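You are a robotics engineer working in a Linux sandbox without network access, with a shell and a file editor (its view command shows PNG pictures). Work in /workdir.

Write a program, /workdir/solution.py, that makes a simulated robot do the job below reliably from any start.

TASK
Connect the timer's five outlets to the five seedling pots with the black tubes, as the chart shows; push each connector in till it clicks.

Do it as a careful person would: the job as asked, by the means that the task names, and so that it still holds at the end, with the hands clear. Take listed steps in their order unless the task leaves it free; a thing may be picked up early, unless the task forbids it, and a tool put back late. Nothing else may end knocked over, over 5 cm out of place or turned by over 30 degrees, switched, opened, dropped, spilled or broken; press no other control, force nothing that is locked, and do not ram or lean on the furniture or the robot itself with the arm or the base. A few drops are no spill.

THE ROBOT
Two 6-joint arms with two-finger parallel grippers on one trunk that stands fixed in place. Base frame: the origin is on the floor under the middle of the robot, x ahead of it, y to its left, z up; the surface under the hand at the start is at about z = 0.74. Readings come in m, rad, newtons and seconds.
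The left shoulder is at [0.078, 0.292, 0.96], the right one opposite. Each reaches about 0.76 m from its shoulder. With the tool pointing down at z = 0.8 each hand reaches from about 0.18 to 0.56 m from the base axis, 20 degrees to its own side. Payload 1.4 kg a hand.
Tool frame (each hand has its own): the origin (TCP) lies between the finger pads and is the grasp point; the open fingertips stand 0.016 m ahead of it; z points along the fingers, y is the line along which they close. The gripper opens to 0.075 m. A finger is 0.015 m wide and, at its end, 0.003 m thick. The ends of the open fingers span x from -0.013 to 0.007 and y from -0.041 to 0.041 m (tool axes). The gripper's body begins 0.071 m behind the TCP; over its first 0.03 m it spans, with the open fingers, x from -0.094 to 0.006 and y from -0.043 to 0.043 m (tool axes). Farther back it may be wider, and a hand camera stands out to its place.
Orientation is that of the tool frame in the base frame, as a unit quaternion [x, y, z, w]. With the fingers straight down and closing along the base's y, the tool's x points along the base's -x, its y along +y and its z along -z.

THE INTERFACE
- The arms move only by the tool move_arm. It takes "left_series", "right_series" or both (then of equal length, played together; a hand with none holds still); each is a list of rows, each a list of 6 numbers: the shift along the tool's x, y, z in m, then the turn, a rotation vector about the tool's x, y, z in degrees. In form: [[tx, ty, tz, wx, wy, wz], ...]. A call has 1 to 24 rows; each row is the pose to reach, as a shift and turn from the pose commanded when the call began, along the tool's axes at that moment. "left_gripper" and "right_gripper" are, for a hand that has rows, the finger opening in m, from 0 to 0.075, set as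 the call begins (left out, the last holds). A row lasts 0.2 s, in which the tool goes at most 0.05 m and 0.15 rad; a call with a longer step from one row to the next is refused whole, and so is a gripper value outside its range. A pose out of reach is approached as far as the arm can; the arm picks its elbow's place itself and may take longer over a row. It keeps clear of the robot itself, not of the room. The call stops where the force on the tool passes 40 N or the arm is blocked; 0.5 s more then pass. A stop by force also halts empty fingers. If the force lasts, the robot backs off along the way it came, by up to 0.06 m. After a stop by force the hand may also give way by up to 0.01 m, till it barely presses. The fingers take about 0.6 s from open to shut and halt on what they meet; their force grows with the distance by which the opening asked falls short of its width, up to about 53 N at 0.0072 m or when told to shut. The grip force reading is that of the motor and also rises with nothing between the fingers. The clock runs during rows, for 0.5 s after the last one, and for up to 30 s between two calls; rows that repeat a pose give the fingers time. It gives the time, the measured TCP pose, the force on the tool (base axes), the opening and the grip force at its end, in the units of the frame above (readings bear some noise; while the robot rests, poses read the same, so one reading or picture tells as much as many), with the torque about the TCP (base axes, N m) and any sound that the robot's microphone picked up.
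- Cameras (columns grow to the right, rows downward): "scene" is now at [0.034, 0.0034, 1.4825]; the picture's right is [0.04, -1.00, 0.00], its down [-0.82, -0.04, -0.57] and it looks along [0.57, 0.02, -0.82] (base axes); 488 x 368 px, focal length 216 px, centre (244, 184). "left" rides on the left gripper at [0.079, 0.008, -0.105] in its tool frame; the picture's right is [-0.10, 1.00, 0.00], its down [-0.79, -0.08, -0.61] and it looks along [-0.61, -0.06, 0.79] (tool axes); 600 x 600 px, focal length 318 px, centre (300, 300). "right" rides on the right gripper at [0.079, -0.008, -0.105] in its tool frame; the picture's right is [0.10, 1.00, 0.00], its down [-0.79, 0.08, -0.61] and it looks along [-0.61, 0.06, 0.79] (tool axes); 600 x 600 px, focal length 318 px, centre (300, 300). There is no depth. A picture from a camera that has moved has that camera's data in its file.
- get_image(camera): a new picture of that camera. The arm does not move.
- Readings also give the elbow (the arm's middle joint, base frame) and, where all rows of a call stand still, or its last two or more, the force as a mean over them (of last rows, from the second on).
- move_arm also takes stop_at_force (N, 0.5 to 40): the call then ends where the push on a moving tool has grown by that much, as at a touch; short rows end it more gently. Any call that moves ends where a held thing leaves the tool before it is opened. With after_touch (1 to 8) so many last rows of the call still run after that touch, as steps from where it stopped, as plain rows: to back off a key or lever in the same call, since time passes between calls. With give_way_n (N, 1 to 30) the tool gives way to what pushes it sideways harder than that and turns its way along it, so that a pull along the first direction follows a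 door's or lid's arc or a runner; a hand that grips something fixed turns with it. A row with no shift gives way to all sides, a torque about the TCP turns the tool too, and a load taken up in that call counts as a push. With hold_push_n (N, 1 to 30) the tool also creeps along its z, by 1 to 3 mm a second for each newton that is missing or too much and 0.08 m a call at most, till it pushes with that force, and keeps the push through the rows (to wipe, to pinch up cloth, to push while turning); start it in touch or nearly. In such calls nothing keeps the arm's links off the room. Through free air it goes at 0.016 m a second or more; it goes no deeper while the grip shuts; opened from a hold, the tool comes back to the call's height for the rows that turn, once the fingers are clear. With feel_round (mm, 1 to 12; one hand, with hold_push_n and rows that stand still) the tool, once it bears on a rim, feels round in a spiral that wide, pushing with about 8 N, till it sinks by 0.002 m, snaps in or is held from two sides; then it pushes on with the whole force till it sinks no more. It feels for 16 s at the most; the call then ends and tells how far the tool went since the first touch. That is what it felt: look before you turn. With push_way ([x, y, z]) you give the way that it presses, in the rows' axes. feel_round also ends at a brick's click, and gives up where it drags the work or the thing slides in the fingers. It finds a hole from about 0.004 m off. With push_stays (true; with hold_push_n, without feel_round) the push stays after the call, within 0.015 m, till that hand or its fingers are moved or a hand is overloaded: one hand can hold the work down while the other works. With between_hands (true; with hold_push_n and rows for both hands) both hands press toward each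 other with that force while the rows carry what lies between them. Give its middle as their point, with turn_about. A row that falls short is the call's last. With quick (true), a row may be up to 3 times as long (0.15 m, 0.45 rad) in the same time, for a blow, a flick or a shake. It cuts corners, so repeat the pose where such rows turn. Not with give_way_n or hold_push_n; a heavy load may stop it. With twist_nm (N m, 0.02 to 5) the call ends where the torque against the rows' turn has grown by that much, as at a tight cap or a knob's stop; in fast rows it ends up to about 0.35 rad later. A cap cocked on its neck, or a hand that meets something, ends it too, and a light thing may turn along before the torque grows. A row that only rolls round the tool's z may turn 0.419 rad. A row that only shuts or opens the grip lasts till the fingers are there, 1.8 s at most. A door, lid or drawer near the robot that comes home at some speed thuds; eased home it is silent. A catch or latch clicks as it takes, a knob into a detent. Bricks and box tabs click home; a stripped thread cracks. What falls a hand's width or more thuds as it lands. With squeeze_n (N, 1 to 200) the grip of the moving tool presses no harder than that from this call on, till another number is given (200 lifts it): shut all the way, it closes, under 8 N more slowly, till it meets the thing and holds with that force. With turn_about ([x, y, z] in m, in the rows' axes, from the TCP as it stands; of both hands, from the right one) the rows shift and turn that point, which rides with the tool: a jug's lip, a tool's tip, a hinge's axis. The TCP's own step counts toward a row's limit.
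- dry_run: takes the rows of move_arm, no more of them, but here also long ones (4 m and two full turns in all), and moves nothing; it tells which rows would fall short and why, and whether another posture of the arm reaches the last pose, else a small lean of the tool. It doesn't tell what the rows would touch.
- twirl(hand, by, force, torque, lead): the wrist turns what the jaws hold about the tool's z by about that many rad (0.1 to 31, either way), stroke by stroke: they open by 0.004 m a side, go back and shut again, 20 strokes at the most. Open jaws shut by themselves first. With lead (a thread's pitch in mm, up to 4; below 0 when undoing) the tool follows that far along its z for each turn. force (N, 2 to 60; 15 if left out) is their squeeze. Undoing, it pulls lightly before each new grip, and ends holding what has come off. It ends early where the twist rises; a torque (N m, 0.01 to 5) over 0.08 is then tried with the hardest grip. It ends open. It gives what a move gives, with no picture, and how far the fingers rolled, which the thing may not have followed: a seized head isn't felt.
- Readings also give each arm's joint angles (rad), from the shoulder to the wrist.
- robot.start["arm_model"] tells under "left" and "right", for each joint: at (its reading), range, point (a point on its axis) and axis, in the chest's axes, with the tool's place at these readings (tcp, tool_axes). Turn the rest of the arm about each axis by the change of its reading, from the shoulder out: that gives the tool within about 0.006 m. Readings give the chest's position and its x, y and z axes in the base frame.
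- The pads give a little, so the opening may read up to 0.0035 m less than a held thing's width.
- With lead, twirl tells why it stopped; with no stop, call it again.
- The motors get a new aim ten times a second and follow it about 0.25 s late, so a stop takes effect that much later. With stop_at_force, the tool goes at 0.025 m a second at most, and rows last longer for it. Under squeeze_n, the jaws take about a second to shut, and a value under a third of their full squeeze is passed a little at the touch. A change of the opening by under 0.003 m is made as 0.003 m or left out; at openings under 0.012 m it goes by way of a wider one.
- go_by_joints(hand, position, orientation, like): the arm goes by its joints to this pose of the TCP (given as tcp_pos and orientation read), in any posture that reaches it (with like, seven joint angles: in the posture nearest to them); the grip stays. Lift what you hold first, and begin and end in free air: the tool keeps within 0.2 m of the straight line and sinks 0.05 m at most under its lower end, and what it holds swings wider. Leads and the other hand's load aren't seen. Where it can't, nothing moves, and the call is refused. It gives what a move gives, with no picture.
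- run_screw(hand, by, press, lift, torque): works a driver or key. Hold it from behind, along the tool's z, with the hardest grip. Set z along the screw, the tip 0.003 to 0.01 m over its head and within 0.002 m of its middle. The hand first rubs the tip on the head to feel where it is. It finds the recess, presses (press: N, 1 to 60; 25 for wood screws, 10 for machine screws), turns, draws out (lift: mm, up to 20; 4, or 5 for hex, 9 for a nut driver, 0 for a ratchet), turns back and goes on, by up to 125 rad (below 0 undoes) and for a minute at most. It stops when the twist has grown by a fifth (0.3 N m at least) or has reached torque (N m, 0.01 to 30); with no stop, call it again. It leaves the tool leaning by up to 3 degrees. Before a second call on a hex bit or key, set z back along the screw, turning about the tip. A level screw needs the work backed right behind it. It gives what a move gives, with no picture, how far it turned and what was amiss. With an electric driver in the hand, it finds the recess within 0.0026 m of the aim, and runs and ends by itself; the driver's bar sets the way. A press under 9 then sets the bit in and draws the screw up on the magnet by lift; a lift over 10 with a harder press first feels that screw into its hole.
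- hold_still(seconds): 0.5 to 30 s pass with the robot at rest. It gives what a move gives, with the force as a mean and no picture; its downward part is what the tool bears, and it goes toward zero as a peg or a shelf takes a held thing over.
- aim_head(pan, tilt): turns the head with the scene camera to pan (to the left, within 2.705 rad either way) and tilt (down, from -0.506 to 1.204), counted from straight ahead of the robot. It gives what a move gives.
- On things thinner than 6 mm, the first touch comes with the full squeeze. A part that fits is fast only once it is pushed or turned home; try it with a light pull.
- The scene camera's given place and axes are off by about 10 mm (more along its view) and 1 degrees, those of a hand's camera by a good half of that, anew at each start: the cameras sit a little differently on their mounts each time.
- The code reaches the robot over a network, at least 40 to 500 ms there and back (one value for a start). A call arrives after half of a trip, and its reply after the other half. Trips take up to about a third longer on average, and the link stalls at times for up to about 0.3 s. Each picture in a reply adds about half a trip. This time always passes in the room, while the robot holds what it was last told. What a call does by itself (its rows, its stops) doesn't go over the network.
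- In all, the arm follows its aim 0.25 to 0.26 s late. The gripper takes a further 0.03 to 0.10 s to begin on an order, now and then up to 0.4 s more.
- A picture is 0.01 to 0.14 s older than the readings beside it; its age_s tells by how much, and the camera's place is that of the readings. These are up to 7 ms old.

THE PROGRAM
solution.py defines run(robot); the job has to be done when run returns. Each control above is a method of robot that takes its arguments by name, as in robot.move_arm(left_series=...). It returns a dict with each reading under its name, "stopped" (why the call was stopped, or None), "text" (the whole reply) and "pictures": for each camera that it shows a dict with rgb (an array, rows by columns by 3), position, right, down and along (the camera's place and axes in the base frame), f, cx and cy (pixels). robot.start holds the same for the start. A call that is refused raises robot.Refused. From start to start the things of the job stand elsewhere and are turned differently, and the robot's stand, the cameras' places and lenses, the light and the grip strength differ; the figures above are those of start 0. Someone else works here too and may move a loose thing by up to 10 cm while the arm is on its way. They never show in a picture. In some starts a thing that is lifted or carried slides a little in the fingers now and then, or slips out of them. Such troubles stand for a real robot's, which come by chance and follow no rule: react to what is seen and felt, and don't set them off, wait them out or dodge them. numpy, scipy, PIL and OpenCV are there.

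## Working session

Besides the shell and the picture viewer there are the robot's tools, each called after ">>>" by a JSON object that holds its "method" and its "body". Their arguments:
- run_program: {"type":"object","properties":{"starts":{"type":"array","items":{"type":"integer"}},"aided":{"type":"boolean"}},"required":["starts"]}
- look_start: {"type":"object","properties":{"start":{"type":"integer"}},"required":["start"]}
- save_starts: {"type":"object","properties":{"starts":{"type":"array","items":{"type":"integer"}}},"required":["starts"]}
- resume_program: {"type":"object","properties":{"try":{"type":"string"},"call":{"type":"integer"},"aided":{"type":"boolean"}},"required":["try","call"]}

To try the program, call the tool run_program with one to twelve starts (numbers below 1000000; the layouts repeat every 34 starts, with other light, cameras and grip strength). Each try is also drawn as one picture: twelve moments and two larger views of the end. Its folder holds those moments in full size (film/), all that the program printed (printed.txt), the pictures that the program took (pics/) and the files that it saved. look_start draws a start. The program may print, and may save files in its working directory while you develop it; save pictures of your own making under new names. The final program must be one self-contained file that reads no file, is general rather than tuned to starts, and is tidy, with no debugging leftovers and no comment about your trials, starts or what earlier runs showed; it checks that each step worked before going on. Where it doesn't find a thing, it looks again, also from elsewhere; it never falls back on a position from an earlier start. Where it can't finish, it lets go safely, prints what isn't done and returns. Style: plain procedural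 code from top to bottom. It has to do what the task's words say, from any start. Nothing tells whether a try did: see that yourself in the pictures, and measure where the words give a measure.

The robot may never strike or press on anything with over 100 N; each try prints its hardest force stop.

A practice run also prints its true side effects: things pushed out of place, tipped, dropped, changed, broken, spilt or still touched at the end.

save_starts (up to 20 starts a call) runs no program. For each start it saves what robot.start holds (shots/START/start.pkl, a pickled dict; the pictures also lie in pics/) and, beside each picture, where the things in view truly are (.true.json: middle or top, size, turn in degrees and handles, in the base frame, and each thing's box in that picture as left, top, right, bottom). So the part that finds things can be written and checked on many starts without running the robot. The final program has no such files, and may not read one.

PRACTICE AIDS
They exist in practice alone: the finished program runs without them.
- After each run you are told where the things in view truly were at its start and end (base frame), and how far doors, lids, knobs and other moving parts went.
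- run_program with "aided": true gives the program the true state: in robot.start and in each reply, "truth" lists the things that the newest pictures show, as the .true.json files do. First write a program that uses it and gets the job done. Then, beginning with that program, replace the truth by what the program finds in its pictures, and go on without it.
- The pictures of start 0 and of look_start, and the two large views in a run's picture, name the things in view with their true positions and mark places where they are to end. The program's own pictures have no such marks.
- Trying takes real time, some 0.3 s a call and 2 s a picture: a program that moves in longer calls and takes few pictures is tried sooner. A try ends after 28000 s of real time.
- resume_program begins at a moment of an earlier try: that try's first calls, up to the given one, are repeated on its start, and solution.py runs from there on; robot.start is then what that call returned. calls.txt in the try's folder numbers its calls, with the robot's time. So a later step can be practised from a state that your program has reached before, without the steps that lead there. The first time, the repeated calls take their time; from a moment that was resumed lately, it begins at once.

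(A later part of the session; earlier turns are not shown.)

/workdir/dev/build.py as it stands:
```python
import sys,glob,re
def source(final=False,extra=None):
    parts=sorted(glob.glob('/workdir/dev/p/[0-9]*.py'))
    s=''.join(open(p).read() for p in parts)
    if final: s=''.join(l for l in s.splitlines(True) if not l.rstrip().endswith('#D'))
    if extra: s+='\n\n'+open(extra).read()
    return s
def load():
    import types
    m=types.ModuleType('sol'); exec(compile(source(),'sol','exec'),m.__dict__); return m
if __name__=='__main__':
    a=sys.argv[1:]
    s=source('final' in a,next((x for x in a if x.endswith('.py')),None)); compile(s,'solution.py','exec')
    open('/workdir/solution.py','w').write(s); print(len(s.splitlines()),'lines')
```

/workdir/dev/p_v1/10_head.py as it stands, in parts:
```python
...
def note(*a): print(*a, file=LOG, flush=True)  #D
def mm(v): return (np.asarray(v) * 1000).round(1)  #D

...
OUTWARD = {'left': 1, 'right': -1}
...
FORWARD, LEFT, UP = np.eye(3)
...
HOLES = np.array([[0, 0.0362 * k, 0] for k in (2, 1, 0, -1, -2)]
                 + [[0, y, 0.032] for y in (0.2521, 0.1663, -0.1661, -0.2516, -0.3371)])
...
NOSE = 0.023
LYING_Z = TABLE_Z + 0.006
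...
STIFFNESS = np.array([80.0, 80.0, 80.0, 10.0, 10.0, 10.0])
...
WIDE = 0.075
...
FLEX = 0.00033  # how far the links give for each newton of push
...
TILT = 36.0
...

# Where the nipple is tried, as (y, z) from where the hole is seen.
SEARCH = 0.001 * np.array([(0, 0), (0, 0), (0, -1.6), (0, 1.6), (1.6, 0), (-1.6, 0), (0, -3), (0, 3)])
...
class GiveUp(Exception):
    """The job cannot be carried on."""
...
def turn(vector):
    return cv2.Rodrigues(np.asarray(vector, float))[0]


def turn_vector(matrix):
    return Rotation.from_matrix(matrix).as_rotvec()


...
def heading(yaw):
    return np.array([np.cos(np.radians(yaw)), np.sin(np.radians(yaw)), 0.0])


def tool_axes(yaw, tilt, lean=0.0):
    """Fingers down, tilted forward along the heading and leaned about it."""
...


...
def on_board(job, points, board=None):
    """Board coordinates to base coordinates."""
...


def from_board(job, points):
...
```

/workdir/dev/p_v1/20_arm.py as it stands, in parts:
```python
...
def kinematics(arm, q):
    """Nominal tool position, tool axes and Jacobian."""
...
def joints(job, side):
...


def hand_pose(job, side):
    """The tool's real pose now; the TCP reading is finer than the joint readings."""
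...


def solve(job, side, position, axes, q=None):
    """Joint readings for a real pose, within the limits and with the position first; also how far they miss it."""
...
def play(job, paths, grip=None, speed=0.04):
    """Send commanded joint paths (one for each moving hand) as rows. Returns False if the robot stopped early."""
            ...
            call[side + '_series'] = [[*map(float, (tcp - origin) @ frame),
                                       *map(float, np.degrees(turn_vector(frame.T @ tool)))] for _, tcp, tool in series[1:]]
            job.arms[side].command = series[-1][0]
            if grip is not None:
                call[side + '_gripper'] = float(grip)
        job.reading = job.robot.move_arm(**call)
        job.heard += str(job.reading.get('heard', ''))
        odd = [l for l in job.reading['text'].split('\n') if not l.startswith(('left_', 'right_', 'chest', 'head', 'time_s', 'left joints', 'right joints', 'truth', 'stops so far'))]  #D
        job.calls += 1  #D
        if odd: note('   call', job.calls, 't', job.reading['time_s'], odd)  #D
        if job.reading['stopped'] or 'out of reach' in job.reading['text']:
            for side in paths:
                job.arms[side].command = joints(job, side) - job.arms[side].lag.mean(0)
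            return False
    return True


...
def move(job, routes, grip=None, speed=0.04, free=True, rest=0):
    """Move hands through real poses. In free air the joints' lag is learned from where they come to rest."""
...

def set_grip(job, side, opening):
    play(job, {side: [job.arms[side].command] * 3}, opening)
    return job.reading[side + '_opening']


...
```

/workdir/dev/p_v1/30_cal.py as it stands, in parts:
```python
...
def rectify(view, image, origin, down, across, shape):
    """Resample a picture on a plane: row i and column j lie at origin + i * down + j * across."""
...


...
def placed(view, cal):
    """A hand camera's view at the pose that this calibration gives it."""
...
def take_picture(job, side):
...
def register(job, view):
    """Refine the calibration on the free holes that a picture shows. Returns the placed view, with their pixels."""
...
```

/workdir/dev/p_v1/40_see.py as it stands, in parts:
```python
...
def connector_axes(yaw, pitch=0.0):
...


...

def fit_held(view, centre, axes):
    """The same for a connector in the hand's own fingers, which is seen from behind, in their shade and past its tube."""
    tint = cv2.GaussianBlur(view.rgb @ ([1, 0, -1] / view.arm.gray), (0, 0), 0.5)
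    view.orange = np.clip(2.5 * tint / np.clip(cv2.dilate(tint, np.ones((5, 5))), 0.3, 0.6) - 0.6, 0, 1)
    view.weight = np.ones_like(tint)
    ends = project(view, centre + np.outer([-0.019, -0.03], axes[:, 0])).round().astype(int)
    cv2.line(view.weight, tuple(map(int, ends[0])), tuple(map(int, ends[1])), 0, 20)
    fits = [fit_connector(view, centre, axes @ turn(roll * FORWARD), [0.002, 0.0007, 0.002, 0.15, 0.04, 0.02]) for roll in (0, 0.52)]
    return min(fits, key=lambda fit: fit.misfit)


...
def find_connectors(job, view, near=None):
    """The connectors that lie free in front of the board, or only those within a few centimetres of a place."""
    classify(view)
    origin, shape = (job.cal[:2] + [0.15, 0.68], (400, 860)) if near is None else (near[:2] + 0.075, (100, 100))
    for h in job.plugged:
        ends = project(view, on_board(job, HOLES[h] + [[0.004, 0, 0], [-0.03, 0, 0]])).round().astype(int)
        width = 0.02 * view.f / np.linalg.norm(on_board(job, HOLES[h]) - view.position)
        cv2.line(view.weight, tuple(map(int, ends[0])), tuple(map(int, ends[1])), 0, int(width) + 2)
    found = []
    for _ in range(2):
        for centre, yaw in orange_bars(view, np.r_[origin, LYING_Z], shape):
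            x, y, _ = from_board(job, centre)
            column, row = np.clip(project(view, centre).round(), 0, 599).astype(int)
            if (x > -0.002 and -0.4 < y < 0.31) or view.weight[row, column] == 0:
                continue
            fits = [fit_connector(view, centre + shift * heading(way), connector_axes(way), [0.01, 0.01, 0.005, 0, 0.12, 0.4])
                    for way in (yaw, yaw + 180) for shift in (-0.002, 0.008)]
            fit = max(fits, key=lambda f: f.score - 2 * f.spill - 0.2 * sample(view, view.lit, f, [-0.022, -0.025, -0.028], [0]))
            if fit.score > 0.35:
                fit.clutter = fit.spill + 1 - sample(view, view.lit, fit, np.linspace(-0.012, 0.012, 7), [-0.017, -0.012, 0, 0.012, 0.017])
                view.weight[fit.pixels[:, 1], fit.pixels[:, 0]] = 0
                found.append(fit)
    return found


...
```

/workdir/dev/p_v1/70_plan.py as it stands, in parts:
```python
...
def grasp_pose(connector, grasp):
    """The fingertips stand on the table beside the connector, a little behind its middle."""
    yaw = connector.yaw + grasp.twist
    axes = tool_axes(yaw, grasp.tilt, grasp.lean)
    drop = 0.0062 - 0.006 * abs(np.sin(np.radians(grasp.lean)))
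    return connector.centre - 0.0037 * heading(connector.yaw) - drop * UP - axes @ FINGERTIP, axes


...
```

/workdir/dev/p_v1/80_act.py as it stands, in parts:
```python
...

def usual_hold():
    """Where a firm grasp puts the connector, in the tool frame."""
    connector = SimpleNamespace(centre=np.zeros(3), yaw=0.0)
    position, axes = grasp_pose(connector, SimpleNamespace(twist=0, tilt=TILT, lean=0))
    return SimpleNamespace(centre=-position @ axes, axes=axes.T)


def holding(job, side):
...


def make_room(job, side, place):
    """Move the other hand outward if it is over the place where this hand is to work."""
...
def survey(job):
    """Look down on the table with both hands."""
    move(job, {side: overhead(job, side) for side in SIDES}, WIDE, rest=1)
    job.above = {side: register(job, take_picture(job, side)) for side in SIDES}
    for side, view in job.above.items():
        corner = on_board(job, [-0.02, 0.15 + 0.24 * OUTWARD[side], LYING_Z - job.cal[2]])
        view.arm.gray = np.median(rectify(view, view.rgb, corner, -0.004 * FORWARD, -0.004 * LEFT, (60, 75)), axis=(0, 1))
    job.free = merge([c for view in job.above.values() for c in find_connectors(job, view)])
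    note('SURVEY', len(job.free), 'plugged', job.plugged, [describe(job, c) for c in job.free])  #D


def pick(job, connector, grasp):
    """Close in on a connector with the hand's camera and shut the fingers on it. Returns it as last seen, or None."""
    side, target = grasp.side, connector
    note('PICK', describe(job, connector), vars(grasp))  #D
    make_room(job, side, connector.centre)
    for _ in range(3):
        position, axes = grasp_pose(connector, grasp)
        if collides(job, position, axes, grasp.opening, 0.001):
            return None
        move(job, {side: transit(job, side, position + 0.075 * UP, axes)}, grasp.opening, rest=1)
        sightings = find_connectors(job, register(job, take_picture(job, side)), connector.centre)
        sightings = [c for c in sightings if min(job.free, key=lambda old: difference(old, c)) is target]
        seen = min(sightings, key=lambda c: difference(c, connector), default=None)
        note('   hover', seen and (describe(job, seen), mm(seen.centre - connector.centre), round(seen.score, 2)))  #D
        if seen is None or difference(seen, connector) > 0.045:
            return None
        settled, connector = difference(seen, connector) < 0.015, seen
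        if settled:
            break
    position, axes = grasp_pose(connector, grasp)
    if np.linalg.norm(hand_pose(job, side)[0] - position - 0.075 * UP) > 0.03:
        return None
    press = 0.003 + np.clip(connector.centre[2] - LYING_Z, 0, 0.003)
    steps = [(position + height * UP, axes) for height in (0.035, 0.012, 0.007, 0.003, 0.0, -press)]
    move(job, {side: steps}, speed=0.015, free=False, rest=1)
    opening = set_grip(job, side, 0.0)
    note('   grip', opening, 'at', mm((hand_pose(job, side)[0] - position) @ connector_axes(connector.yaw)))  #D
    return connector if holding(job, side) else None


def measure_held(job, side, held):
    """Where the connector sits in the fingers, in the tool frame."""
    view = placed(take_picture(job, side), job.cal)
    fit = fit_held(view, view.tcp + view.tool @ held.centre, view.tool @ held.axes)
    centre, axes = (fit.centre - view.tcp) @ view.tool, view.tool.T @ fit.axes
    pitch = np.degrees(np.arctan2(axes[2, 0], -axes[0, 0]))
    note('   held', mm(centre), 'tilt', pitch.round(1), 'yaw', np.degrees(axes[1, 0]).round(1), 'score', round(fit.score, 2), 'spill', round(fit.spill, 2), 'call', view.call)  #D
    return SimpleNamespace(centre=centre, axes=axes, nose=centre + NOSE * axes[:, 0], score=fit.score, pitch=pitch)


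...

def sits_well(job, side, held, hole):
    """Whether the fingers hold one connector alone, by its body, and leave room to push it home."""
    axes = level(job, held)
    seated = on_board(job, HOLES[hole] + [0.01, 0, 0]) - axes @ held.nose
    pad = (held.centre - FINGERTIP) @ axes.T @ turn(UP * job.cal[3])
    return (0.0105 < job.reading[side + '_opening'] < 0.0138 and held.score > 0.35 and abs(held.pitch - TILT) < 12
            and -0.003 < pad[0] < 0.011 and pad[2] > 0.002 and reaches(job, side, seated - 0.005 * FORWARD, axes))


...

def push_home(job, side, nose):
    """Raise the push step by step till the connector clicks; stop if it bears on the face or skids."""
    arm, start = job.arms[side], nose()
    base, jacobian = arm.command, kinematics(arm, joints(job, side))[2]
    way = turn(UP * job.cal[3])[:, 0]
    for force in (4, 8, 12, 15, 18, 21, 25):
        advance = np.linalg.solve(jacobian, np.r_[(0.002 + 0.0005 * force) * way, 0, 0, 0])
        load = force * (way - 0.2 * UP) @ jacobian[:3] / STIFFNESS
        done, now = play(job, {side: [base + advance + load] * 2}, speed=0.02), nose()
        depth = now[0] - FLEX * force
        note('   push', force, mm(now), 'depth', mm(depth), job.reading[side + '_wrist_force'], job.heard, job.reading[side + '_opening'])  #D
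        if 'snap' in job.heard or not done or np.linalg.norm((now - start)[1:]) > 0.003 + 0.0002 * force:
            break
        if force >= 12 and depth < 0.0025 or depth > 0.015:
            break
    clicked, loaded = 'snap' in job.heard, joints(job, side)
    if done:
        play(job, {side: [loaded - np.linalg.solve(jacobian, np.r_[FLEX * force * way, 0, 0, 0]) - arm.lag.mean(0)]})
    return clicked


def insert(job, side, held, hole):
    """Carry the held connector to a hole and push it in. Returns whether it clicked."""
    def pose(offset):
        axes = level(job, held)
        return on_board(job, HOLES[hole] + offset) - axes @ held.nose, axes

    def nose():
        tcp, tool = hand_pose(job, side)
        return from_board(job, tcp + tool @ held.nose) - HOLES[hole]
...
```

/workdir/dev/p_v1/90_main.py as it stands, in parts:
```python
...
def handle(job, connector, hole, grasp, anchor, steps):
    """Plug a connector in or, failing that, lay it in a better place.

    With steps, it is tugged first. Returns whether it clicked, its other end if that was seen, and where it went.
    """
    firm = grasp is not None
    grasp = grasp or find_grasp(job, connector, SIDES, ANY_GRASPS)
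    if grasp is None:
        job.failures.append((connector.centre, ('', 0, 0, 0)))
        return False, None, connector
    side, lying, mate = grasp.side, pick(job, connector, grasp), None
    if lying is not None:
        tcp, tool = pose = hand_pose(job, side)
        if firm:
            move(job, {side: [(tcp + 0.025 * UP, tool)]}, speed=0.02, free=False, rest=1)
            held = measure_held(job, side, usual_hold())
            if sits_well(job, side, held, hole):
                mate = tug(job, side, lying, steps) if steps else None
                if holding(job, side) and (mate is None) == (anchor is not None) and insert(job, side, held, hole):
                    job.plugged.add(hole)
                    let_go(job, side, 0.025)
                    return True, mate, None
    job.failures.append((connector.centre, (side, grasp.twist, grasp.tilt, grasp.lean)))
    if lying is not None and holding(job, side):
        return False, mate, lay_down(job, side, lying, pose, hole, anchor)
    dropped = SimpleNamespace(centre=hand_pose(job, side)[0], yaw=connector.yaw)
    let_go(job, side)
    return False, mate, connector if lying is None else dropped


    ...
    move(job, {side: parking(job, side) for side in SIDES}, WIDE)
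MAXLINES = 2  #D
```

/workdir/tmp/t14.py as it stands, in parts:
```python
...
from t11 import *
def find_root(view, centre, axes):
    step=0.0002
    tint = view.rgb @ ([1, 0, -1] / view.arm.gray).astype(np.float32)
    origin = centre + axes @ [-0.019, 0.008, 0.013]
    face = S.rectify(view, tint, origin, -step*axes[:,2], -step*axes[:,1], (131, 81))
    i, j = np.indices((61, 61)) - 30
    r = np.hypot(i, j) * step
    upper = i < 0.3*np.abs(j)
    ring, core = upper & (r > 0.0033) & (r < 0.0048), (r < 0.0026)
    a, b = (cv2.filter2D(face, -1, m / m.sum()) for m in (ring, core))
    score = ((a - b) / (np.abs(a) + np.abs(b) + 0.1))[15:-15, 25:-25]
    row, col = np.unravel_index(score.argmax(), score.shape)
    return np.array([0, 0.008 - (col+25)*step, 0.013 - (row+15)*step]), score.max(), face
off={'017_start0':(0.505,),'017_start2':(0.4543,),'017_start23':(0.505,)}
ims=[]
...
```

View /workdir/tmp/a.png

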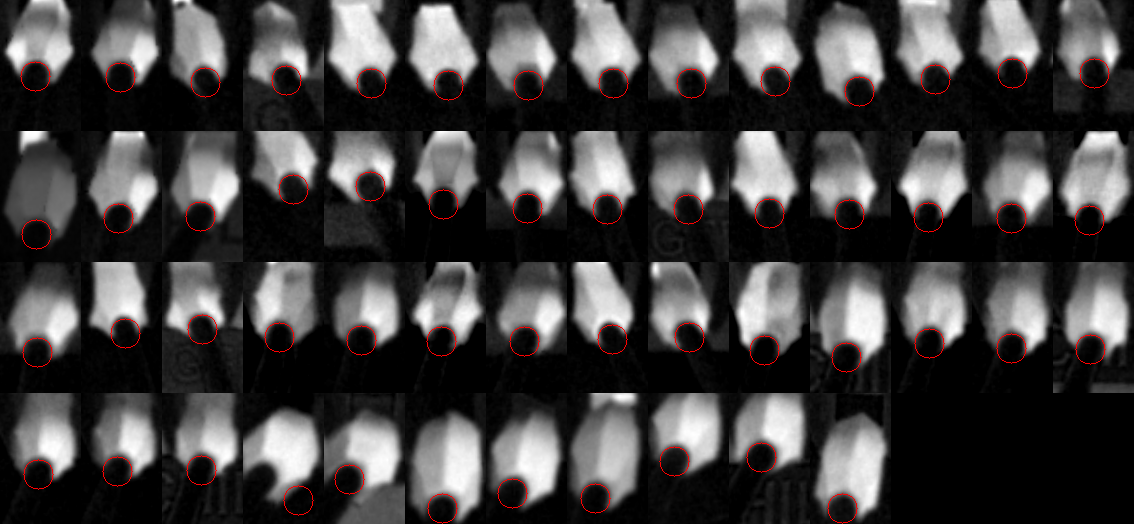

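```bash
cd /workdir && python3 - <<'E'
import re
def sub(path, old, new, count=1):
    s=open(path).read(); assert old in s, (path, old[:60]); open(path,'w').write(s.replace(old,new,count))
def cut(path, name, new):
    s=open(path).read(); m=re.search(r'^def %s\(.*?(?=^\S)'%name, s+'#', re.S|re.M); assert m,name
    open(path,'w').write(s[:m.start()]+(new.strip('\n')+'\n\n\n' if new else '')+s[m.end():])
open('dev/ed.py','w').write('''import re
def sub(path, old, new, count=1):
    path='/workdir/dev/p/'+path; s=open(path).read(); assert old in s, (path, old[:60]); open(path,'w').write(s.replace(old,new,count))
def cut(path, name, new):
    path='/workdir/dev/p/'+path; s=open(path).read(); m=re.search(r'^def %s\\(.*?(?=^\\S)'%name, s+'#', re.S|re.M); assert m,name
    open(path,'w').write(s[:m.start()]+(new.strip('\\n')+'\\n\\n\\n' if new else '')+s[m.end():])
''')
E
cat > tmp/e1.py <<'E'
import sys; sys.path.insert(0,'/workdir/dev')
from ed import *
cut('40_see.py','fit_held','''
def find_root(view, centre, axes):
    """Where the black tube leaves a held connector's tail, as (y, z) from where it is expected, and how clearly."""
    step, corner = 0.0002, np.array([-0.023, 0.008, 0.013])
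    tint = view.rgb @ ([1, 0, -1] / view.arm.gray).astype(np.float32)
    tail = rectify(view, tint, centre + axes @ corner, -step * axes[:, 2], -step * axes[:, 1], (131, 81))
    i, j = np.indices((61, 61)) - 30
    radius = step * np.hypot(i, j)
    arch, core = (i < 0.3 * np.abs(j)) & (np.abs(radius - 0.004) < 0.0008), radius < 0.0026
    outer, inner = (cv2.filter2D(tail, -1, mask / mask.sum())[15:-15, 20:-20] for mask in (arch, core))
    score = (outer - inner) / (np.abs(outer) + np.abs(inner) + 0.1)
    row, column = np.unravel_index(score.argmax(), score.shape)
    return corner[1:] - step * np.array([column + 20, row + 15]), score.max()
''')
sub('20_arm.py','def set_grip(','''def steer(job, side, position, axes):
    """A short step that also makes up for what the last one missed."""
    now = solve(job, side, *hand_pose(job, side), joints(job, side))[0]
    return play(job, {side: [job.arms[side].command + solve(job, side, position, axes, now)[0] - now]}, speed=0.025)


def set_grip(''')
sub('70_plan.py','0.0037 * heading','0.006 * heading')
sub('80_act.py','''    press = 0.003 + np.clip(connector.centre[2] - LYING_Z, 0, 0.003)
    steps = [(position + height * UP, axes) for height in (0.035, 0.012, 0.007, 0.003, 0.0, -press)]
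    move(job, {side: steps}, speed=0.015, free=False, rest=1)
''','''    move(job, {side: [(position + 0.025 * UP, axes)]}, speed=0.02, free=False)
    press = np.clip(connector.centre[2] - LYING_Z, 0, 0.003)
    for height in (0.016, 0.009, 0.003, -0.002 - press):
        steer(job, side, position + height * UP, axes)
        note('    down', height, mm((hand_pose(job, side)[0] - position) @ connector_axes(connector.yaw)))  #D
''')
cut('80_act.py','usual_hold','')
cut('80_act.py','measure_held','''
def held_point(view, ahead):
    """The nipple's tip in the tool frame, or None if the connector does not sit well enough to be pushed home.

    ahead tells how much farther than usual it was taken to stand out of the fingers.
    """
    position, axes = grasp_pose(SimpleNamespace(centre=np.zeros(3), yaw=0.0), SimpleNamespace(twist=0, tilt=TILT, lean=0))
    centre = ahead * FORWARD - position
    (aside, above), score = find_root(view, view.tcp + view.tool @ (centre @ axes), view.tool @ axes.T)
    note('   held ahead', mm(ahead), 'aside', mm(aside), 'above', mm(above), 'score', round(score, 2), 'call', view.call)  #D
    if score < 0.45 or abs(aside) > 0.002 or not -0.0045 < above < 0.003 or abs(ahead) > 0.006:
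        return None
    return (centre + [NOSE, 0, above]) @ axes
''')
cut('80_act.py','level','')
cut('80_act.py','sits_well','')
cut('80_act.py','push_home','''
def push_home(job, side, tip, hole, face, full=True):
    """Raise the push step by step, rocking the connector, till it clicks. Returns whether it did, and its depth."""
    def nose():
        tcp, tool = hand_pose(job, side)
        return from_board(job, tcp + tool @ tip) - HOLES[hole]

    arm, start, lever = job.arms[side], nose(), hand_pose(job, side)[1] @ tip
    base, jacobian = arm.command, kinematics(arm, joints(job, side))[2]
    jacobian[:3] += np.cross(jacobian[3:].T, lever).T
    way = turn(UP * job.cal[3])[:, 0]
    rocking = [np.linalg.solve(jacobian, job.rock * np.array([0, 0, 0, 0, np.cos(a), np.sin(a)])) for a in np.arange(6) * np.pi / 3]
    job.log['push'] = []  #D
    for force in (4, 8, 14, 18, 22, 26):
        pushing = base + np.linalg.solve(jacobian, np.r_[0.0006 * force * way, 0, 0, 0]) + force * way @ jacobian[:3] / STIFFNESS
        done, now = play(job, {side: [pushing + rock for rock in rocking if force > 8 and job.rock] + [pushing]}, speed=0.03), nose()
        depth = now[0] - FLEX * force if force <= 8 else depth
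        ang = np.degrees(turn_vector(hand_pose(job, side)[1] @ tool_axes(np.degrees(job.cal[3]), TILT).T)).round(1)  #D
        note('   push', force, mm(now), 'depth', mm(now[0] - FLEX * force), 'ang', ang, job.reading[side + '_wrist_force'], job.heard, job.reading[side + '_opening'])  #D
        job.log['push'].append([force, *mm(now), *ang, int(done), int('snap' in job.heard)])  #D
        if 'snap' in job.heard or not done or np.linalg.norm((now - start)[1:]) > 0.004 + 0.0003 * force:
            break
        if force >= 8 and (depth < face + 0.002 or not full) or now[0] - FLEX * force > 0.018:
            break
    clicked, loaded = 'snap' in job.heard, joints(job, side)
    if done:
        play(job, {side: [loaded - np.linalg.solve(jacobian, np.r_[FLEX * force * way, 0, 0, 0]) - arm.lag.mean(0)]})
    return clicked, depth
''')
cut('80_act.py','insert','''
def insert(job, side, ahead, tip, hole):
    """Carry the held connector to a hole and push it in. Returns whether it clicked."""
    def pose(*offset):
        axes = tool_axes(np.degrees(job.cal[3]), TILT)
        return on_board(job, HOLES[hole] + offset) - axes @ tip, axes

    note('INSERT', side, hole)  #D
    make_room(job, side, pose(0, 0, 0)[0])
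    here, here_axes = hand_pose(job, side)
    height = max(0.86, here[2])
    route = [(np.r_[min(here[0], pose(-0.06, 0, 0)[0][0]), here[1], height], here_axes), pose(-0.06, 0, 0.85 - job.cal[2] - HOLES[hole, 2])]
    for beside in np.array([0.021, -0.021, 0.03]) * OUTWARD[side]:
        if not move(job, {side: route + [pose(-0.025, beside, 0.013)]}, speed=0.03, rest=1) or not holding(job, side):
            return False
        route, view = [], register(job, take_picture(job, side))
        if hole in view.holes:
            break
    else:
        return False
    tip, depths = held_point(view, ahead), []
    if tip is None:
        return False
    rng = np.random.default_rng(job.calls); job.rock = 0.05 * rng.integers(2)  #D
    extra = [np.zeros(2)] + list(rng.uniform(-0.0028, 0.0028, (5, 2)))  #D
    for n, (y, z) in enumerate(extra + list(SEARCH)):
        if not move(job, {side: [pose(x, y, z - SIGHT * x) for x in (-0.022, -0.012)]}, speed=0.02, free=False) or not holding(job, side):
            return False
        job.log = dict(side=side, hole=hole, n=n, aim=list(mm([y, z])), rock=job.rock, steps=[], call=job.calls)  #D
        for x in (-0.009, -0.006, -0.003, 0.0, 0.003):
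            steer(job, side, *pose(x, y, z - SIGHT * x))
            tcp, tool = hand_pose(job, side); job.log['steps'].append(list(mm(from_board(job, tcp + tool @ tip) - HOLES[hole])))  #D
        note('   poke', job.log['aim'], np.array(job.log['steps']).ravel())  #D
        clicked, depth = push_home(job, side, tip, hole, min(depths + [0.002]) if depths else -0.001, n >= len(extra))
        depths.append(depth)
        import json; print(json.dumps(job.log, default=float), file=open('pokes.txt', 'a'))  #D
        if clicked:
            return True
    return False
''')
sub('10_head.py','# Where the nipple is tried','SIGHT = 0.3  # how steeply the hand\'s camera looks down on a held nipple\n# Where the nipple is tried')
sub('90_main.py','''            held = measure_held(job, side, usual_hold())
            if sits_well(job, side, held, hole):''','''            ahead = (grasp_pose(lying, grasp)[0] - tcp) @ heading(lying.yaw)
            tip = held_point(placed(take_picture(job, side), job.cal), ahead)
            if tip is not None and job.reading[side + '_opening'] < 0.0138:''')
sub('90_main.py','insert(job, side, held, hole)','insert(job, side, ahead, tip, hole)')
sub('80_act.py','''        view.arm.gray = np.median(rectify(view, view.rgb, corner, -0.004 * FORWARD, -0.004 * LEFT, (60, 75)), axis=(0, 1))''',
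'''        table = rectify(view, view.rgb, corner, -0.004 * FORWARD, -0.004 * LEFT, (60, 75))
        if table.any(2).mean() > 0.3:
            view.arm.gray = np.median(table[table.any(2)], axis=0)''')
sub('20_arm.py',"        job.calls += 1  #D\n","        job.calls += 1  #D\n        if job.reading['time_s'] > MAXTIME and grip != WIDE: raise GiveUp('time')  #D\n")
sub('90_main.py','MAXLINES = 2  #D','MAXLINES = 2; MAXTIME = 560  #D')
E
python3 tmp/e1.py && python3 dev/build.py && dev/lg.sh 017_start23 200 | grep -v -E "^ (push|poke|held)" | sed -n '45,120p' | cut -c1-190
```

```text
992 lines
 call 341 t 593.0 ['heard: snap']
SURVEY 7 plugged {0, 3, 6} ['(-151 -203 3 y-93 c0.19)', '(-178 303 0 y91 c0.07)', '(-140 162 1 y92 c0.10)', '(-131 -345 0 y-86 c0.09)', '(-159 -307 1 y-62 c0.22)', '(-106 154 -1 y49 c0.13)',
 follow [((0.0), '(-170 -327 1 y-74 c0.16)'), ((3.7), '(-106 154 -1 y49 c0.13)'), ((3.8), '(-159 -307 1 y-62 c0.22)')]
PICK (-170 -327 1 y-74 c0.16) {'side': 'right', 'twist': 0, 'tilt': 36.0, 'lean': 0, 'opening': 0.026, 'cost': (-0.3)}
 hover ('(-166 -334 -4 y-74 c0.11)', ([ 2.8, -7.1, -5.3]), (0.53))
 grip 0.0111 at [2.9 0.7 3.6]
INSERT right 7
 lay down at (-80 -240 -0 y-74 c0.00)
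SURVEY 7 plugged {0, 3, 6} ['(-151 -203 3 y-93 c0.26)', '(-178 303 0 y92 c0.07)', '(-140 162 1 y92 c0.09)', '(-160 -308 -0 y-62 c0.09)', '(-131 -345 0 y-87 c0.09)', '(-79 -242 -0 y-39 c0.11)
 follow [((0.0), '(-79 -242 -0 y-39 c0.11)'), ((6.2), None), ((7.2), '(-151 -203 3 y-93 c0.26)')]
PICK (-79 -242 -0 y-39 c0.11) {'side': 'right', 'twist': 0, 'tilt': 36.0, 'lean': 0, 'opening': 0.026, 'cost': (-0.3)}
 hover ('(-73 -246 -5 y-40 c0.23)', ([ 6. , -3.9, -4.9]), (0.52))
 grip 0.0109 at [-0.5 1.5 4.3]
 lay down at (-80 -180 -0 y-40 c0.00)
SURVEY 7 plugged {0, 3, 6} ['(-151 -203 3 y-93 c0.20)', '(-178 303 0 y92 c0.07)', '(-140 162 1 y92 c0.09)', '(-176 -285 -0 y-58 c0.08)', '(-131 -345 -1 y-87 c0.09)', '(-82 -184 -1 y-14 c0.11
 follow [((0.0), '(-82 -184 -1 y-14 c0.11)'), ((5.6), '(-176 -285 -0 y-58 c0.08)'), ((6.2), None)]
PICK (-82 -184 -1 y-14 c0.11) {'side': 'right', 'twist': 0, 'tilt': 36.0, 'lean': 0, 'opening': 0.026, 'cost': (-0.3)}
 hover ('(-79 -185 -2 y-14 c0.34)', ([ 2.7, -0.6, -1.6]), (0.69))
 grip 0.0109 at [1.1 2.4 1.9]
INSERT right 7
 lay down at (-80 -120 -0 y-14 c0.00)
SURVEY 7 plugged {0, 3, 6} ['(-151 -203 3 y-94 c0.18)', '(-178 303 0 y91 c0.07)', '(-140 162 1 y92 c0.09)', '(-176 -285 -1 y-58 c0.09)', '(-131 -345 -0 y-87 c0.09)', '(-84 -121 1 y2 c0.11)',
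 follow [((0.0), '(-84 -121 1 y2 c0.11)'), ((6.3), None), ((8.5), '(-151 -203 3 y-94 c0.18)')]
PICK (-84 -121 1 y2 c0.11) {'side': 'right', 'twist': 0, 'tilt': 36.0, 'lean': 0, 'opening': 0.026, 'cost': (-0.3)}
 hover ('(-82 -121 -1 y2 c0.20)', ([ 2.2, 0.4, -1.9]), (0.79))
 grip 0.0107 at [1.6 0.4 0.9]
 lay down at (-80 -60 -0 y2 c0.00)
SURVEY 7 plugged {0, 3, 6} ['(-151 -203 4 y-94 c0.21)', '(-178 303 0 y92 c0.07)', '(-140 162 1 y92 c0.08)', '(-132 -345 1 y-87 c0.09)', '(-176 -285 -0 y-58 c0.11)', '(-81 -67 0 y25 c0.10)', 
 follow [((0.0), '(-81 -67 0 y25 c0.10)'), ((6.2), None), ((9.5), '(-151 -203 4 y-94 c0.21)')]
PICK (-81 -67 0 y25 c0.10) {'side': 'right', 'twist': 0, 'tilt': 36.0, 'lean': 0, 'opening': 0.026, 'cost': (-0.03641995382607663)}
 hover ('(-80 -67 -1 y25 c0.20)', ([ 0.8, 0. , -0.6]), (0.82))
 grip 0.0109 at [0.3 0.6 0.2]
INSERT right 7
 call 458 t 801.8 ['stopped in row 3 (right hand): the arm was blocked (hand on something outside); the commanded pose is now the measured one']
 lay down at (-80 0 -0 y25 c0.00)
SURVEY 7 plugged {0, 3, 6} ['(-151 -203 4 y-94 c0.19)', '(-140 162 1 y92 c0.10)', '(-178 303 0 y91 c0.08)', '(-132 -345 1 y-87 c0.09)', '(-176 -285 -0 y-58 c0.11)', '(-105 153 1 y50 c0.15)',
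 follow [((0.0), '(-62 5 -1 y37 c0.08)'), ((6.0), None), ((8.5), '(-105 153 1 y50 c0.15)')]
PICK (-62 5 -1 y37 c0.08) {'side': 'right', 'twist': 0, 'tilt': 36.0, 'lean': 0, 'opening': 0.026, 'cost': (0.29424528474483147)}
 hover ('(-62 4 1 y37 c0.38)', ([-0.2, -0.4, 1.6]), (0.63))
 grip 0.0111 at [16.1 -6.2 -0.9]
INSERT right 7
 lay down at (-80 60 -0 y30 c0.00)
SURVEY 7 plugged {0, 3, 6} ['(-152 -203 4 y-94 c0.21)', '(-178 303 0 y92 c0.08)', '(-131 -345 0 y-88 c0.10)', '(-140 162 1 y91 c0.09)', '(-176 -284 0 y-58 c0.12)', '(-104 153 0 y48 c0.15)', 
 follow [((0.0), '(-43 32 -0 y44 c0.09)'), ((5.3), None), ((7.0), '(-104 153 0 y48 c0.15)')]
PICK (-43 32 -0 y44 c0.09) {'side': 'right', 'twist': -30, 'tilt': 36.0, 'lean': 0, 'opening': 0.032, 'cost': (1.425278607327094)}
 hover ('(-45 30 4 y41 c0.52)', ([-2.6, -1.6, 4.1]), (0.7))
 grip 0.0 at [19. -7.2 3.9]
SURVEY 7 plugged {0, 3, 6} ['(-151 -203 4 y-94 c0.19)', '(-178 303 -0 y91 c0.07)', '(-132 -345 0 y-88 c0.09)', '(-140 163 1 y91 c0.09)', '(-176 -285 -0 y-58 c0.12)', '(-104 152 -0 y47 c0.15)
 follow [((0.0), '(-44 32 -0 y43 c0.10)'), ((6.5), None), ((8.6), '(-104 152 -0 y47 c0.15)')]
PICK (-44 32 -0 y43 c0.10) {'side': 'right', 'twist': -15, 'tilt': 36.0, 'lean': 0, 'opening': 0.028999999999999998, 'cost': (1.9207577411254104)}
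 hover ('(-42 33 -2 y41 c0.29)', ([ 2. , 1.1, -1.9]), (0.81))
 grip 0.0107 at [13.4 -5.6 2.9]
 lay down at (-80 90 -0 y41 c0.00)
SURVEY 7 plugged {0, 3, 6} ['(-152 -203 4 y-94 c0.20)', '(-178 303 1 y92 c0.08)', '(-140 162 1 y90 c0.09)', '(-132 -345 1 y-87 c0.09)', '(-176 -284 0 y-58 c0.14)', '(-104 151 -1 y42 c0.13)',
 follow [((0.0), '(-42 32 -0 y42 c0.10)'), ((5.0), None), ((6.0), '(-104 151 -1 y42 c0.13)')]
PICK (-42 32 -0 y42 c0.10) {'side': 'right', 'twist': 0, 'tilt': 36.0, 'lean': -10, 'opening': 0.024999999999999998, 'cost': (3.4182765338211216)}
 hover ('(-42 31 1 y42 c0.28)', ([-0.6, -1. , 0.6]), (0.78))
 grip 0.0109 at [11.6 -5.1 1.3]
 lay down at (-80 90 -0 y42 c0.00)
SURVEY 7 plugged {0, 3, 6} ['(-151 -203 4 y-94 c0.19)', '(-178 303 1 y92 c0.08)', '(-176 -285 0 y-58 c0.13)', '(-131 -345 0 y-88 c0.10)', '(-140 162 1 y90 c0.11)', '(-108 148 -1 y35 c0.12)',
 follow [((0.0), '(-46 55 -2 y49 c0.09)'), ((5.2), '(-108 148 -1 y35 c0.12)'), ((5.3), None)]
PICK (-46 55 -2 y49 c0.09) {'side': 'right', 'twist': -15, 'tilt': 36.0, 'lean': 0, 'opening': 0.028999999999999998, 'cost': (1.0353913068884746)}
 hover ('(-46 54 -2 y49 c0.37)', ([-0.2, -1.2, 0.2]), (0.79))
 call 536 t 957.1 ['heard: pop']
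 grip 0.0109 at [ 8.3 -3.3 1.9]
 lay down at (-80 120 -0 y49 c0.00)
SURVEY 8 plugged {0, 3, 6} ['(-151 -203 3 y-94 c0.18)', '(-178 303 0 y92 c0.07)', '(-140 163 1 y90 c0.09)', '(-132 -345 1 y-87 c0.10)', '(-177 -284 -0 y-59 c0.12)', '(-108 147 -2 y32 c0.10)'
 follow [((0.0), '(-64 123 0 y66 c0.13)'), ((1.6), '(-18 95 2 y168 c0.12)'), ((5.2), '(-108 147 -2 y32 c0.10)')]
PICK (-64 123 0 y66 c0.13) {'side': 'right', 'twist': -15, 'tilt': 36.0, 'lean': 0, 'opening': 0.028999999999999998, 'cost': (1.3405728948703124)}
 hover ('(-65 122 1 y69 c0.28)', ([-1.3, -1.1, 0.5]), (0.75))
 grip 0.0111 at [ 6.2 -4.6 -0.1]
INSERT right 7
 lay down at (-80 210 -0 y69 c0.00)
SURVEY 8 plugged {0, 3, 6} ['(-151 -203 4 y-94 c0.21)', '(-178 303 0 y92 c0.07)', '(-132 -345 0 y-87 c0.10)', '(-140 162 1 y90 c0.08)', '(-177 -284 -0 y-60 c0.12)', '(-91 203 -0 y6 c0.08)', 
 follow [((0.0), '(-91 203 -0 y6 c0.08)'), ((2.2), '(-42 140 0 y42 c0.17)'), ((5.5), '(-107 148 0 y36 c0.12)')]
PICK (-91 203 -0 y6 c0.08) {'side': 'right', 'twist': 0, 'tilt': 36.0, 'lean': 0, 'opening': 0.026, 'cost': (0.6997915524771667)}
```

```bash
cd /workdir && cat > tmp/e2.py <<'E'
import sys; sys.path.insert(0,'/workdir/dev')
from ed import *
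sub('40_see.py','''            if fit.score > 0.35:
''','''            if fit.score > 0.35:
                sight = fit.centre - view.position
                fit.centre = fit.centre + sight * max(LYING_Z - fit.centre[2], 0) / sight[2]
''')
E
python3 tmp/e2.py && python3 dev/build.py
```

```text
994 lines
```

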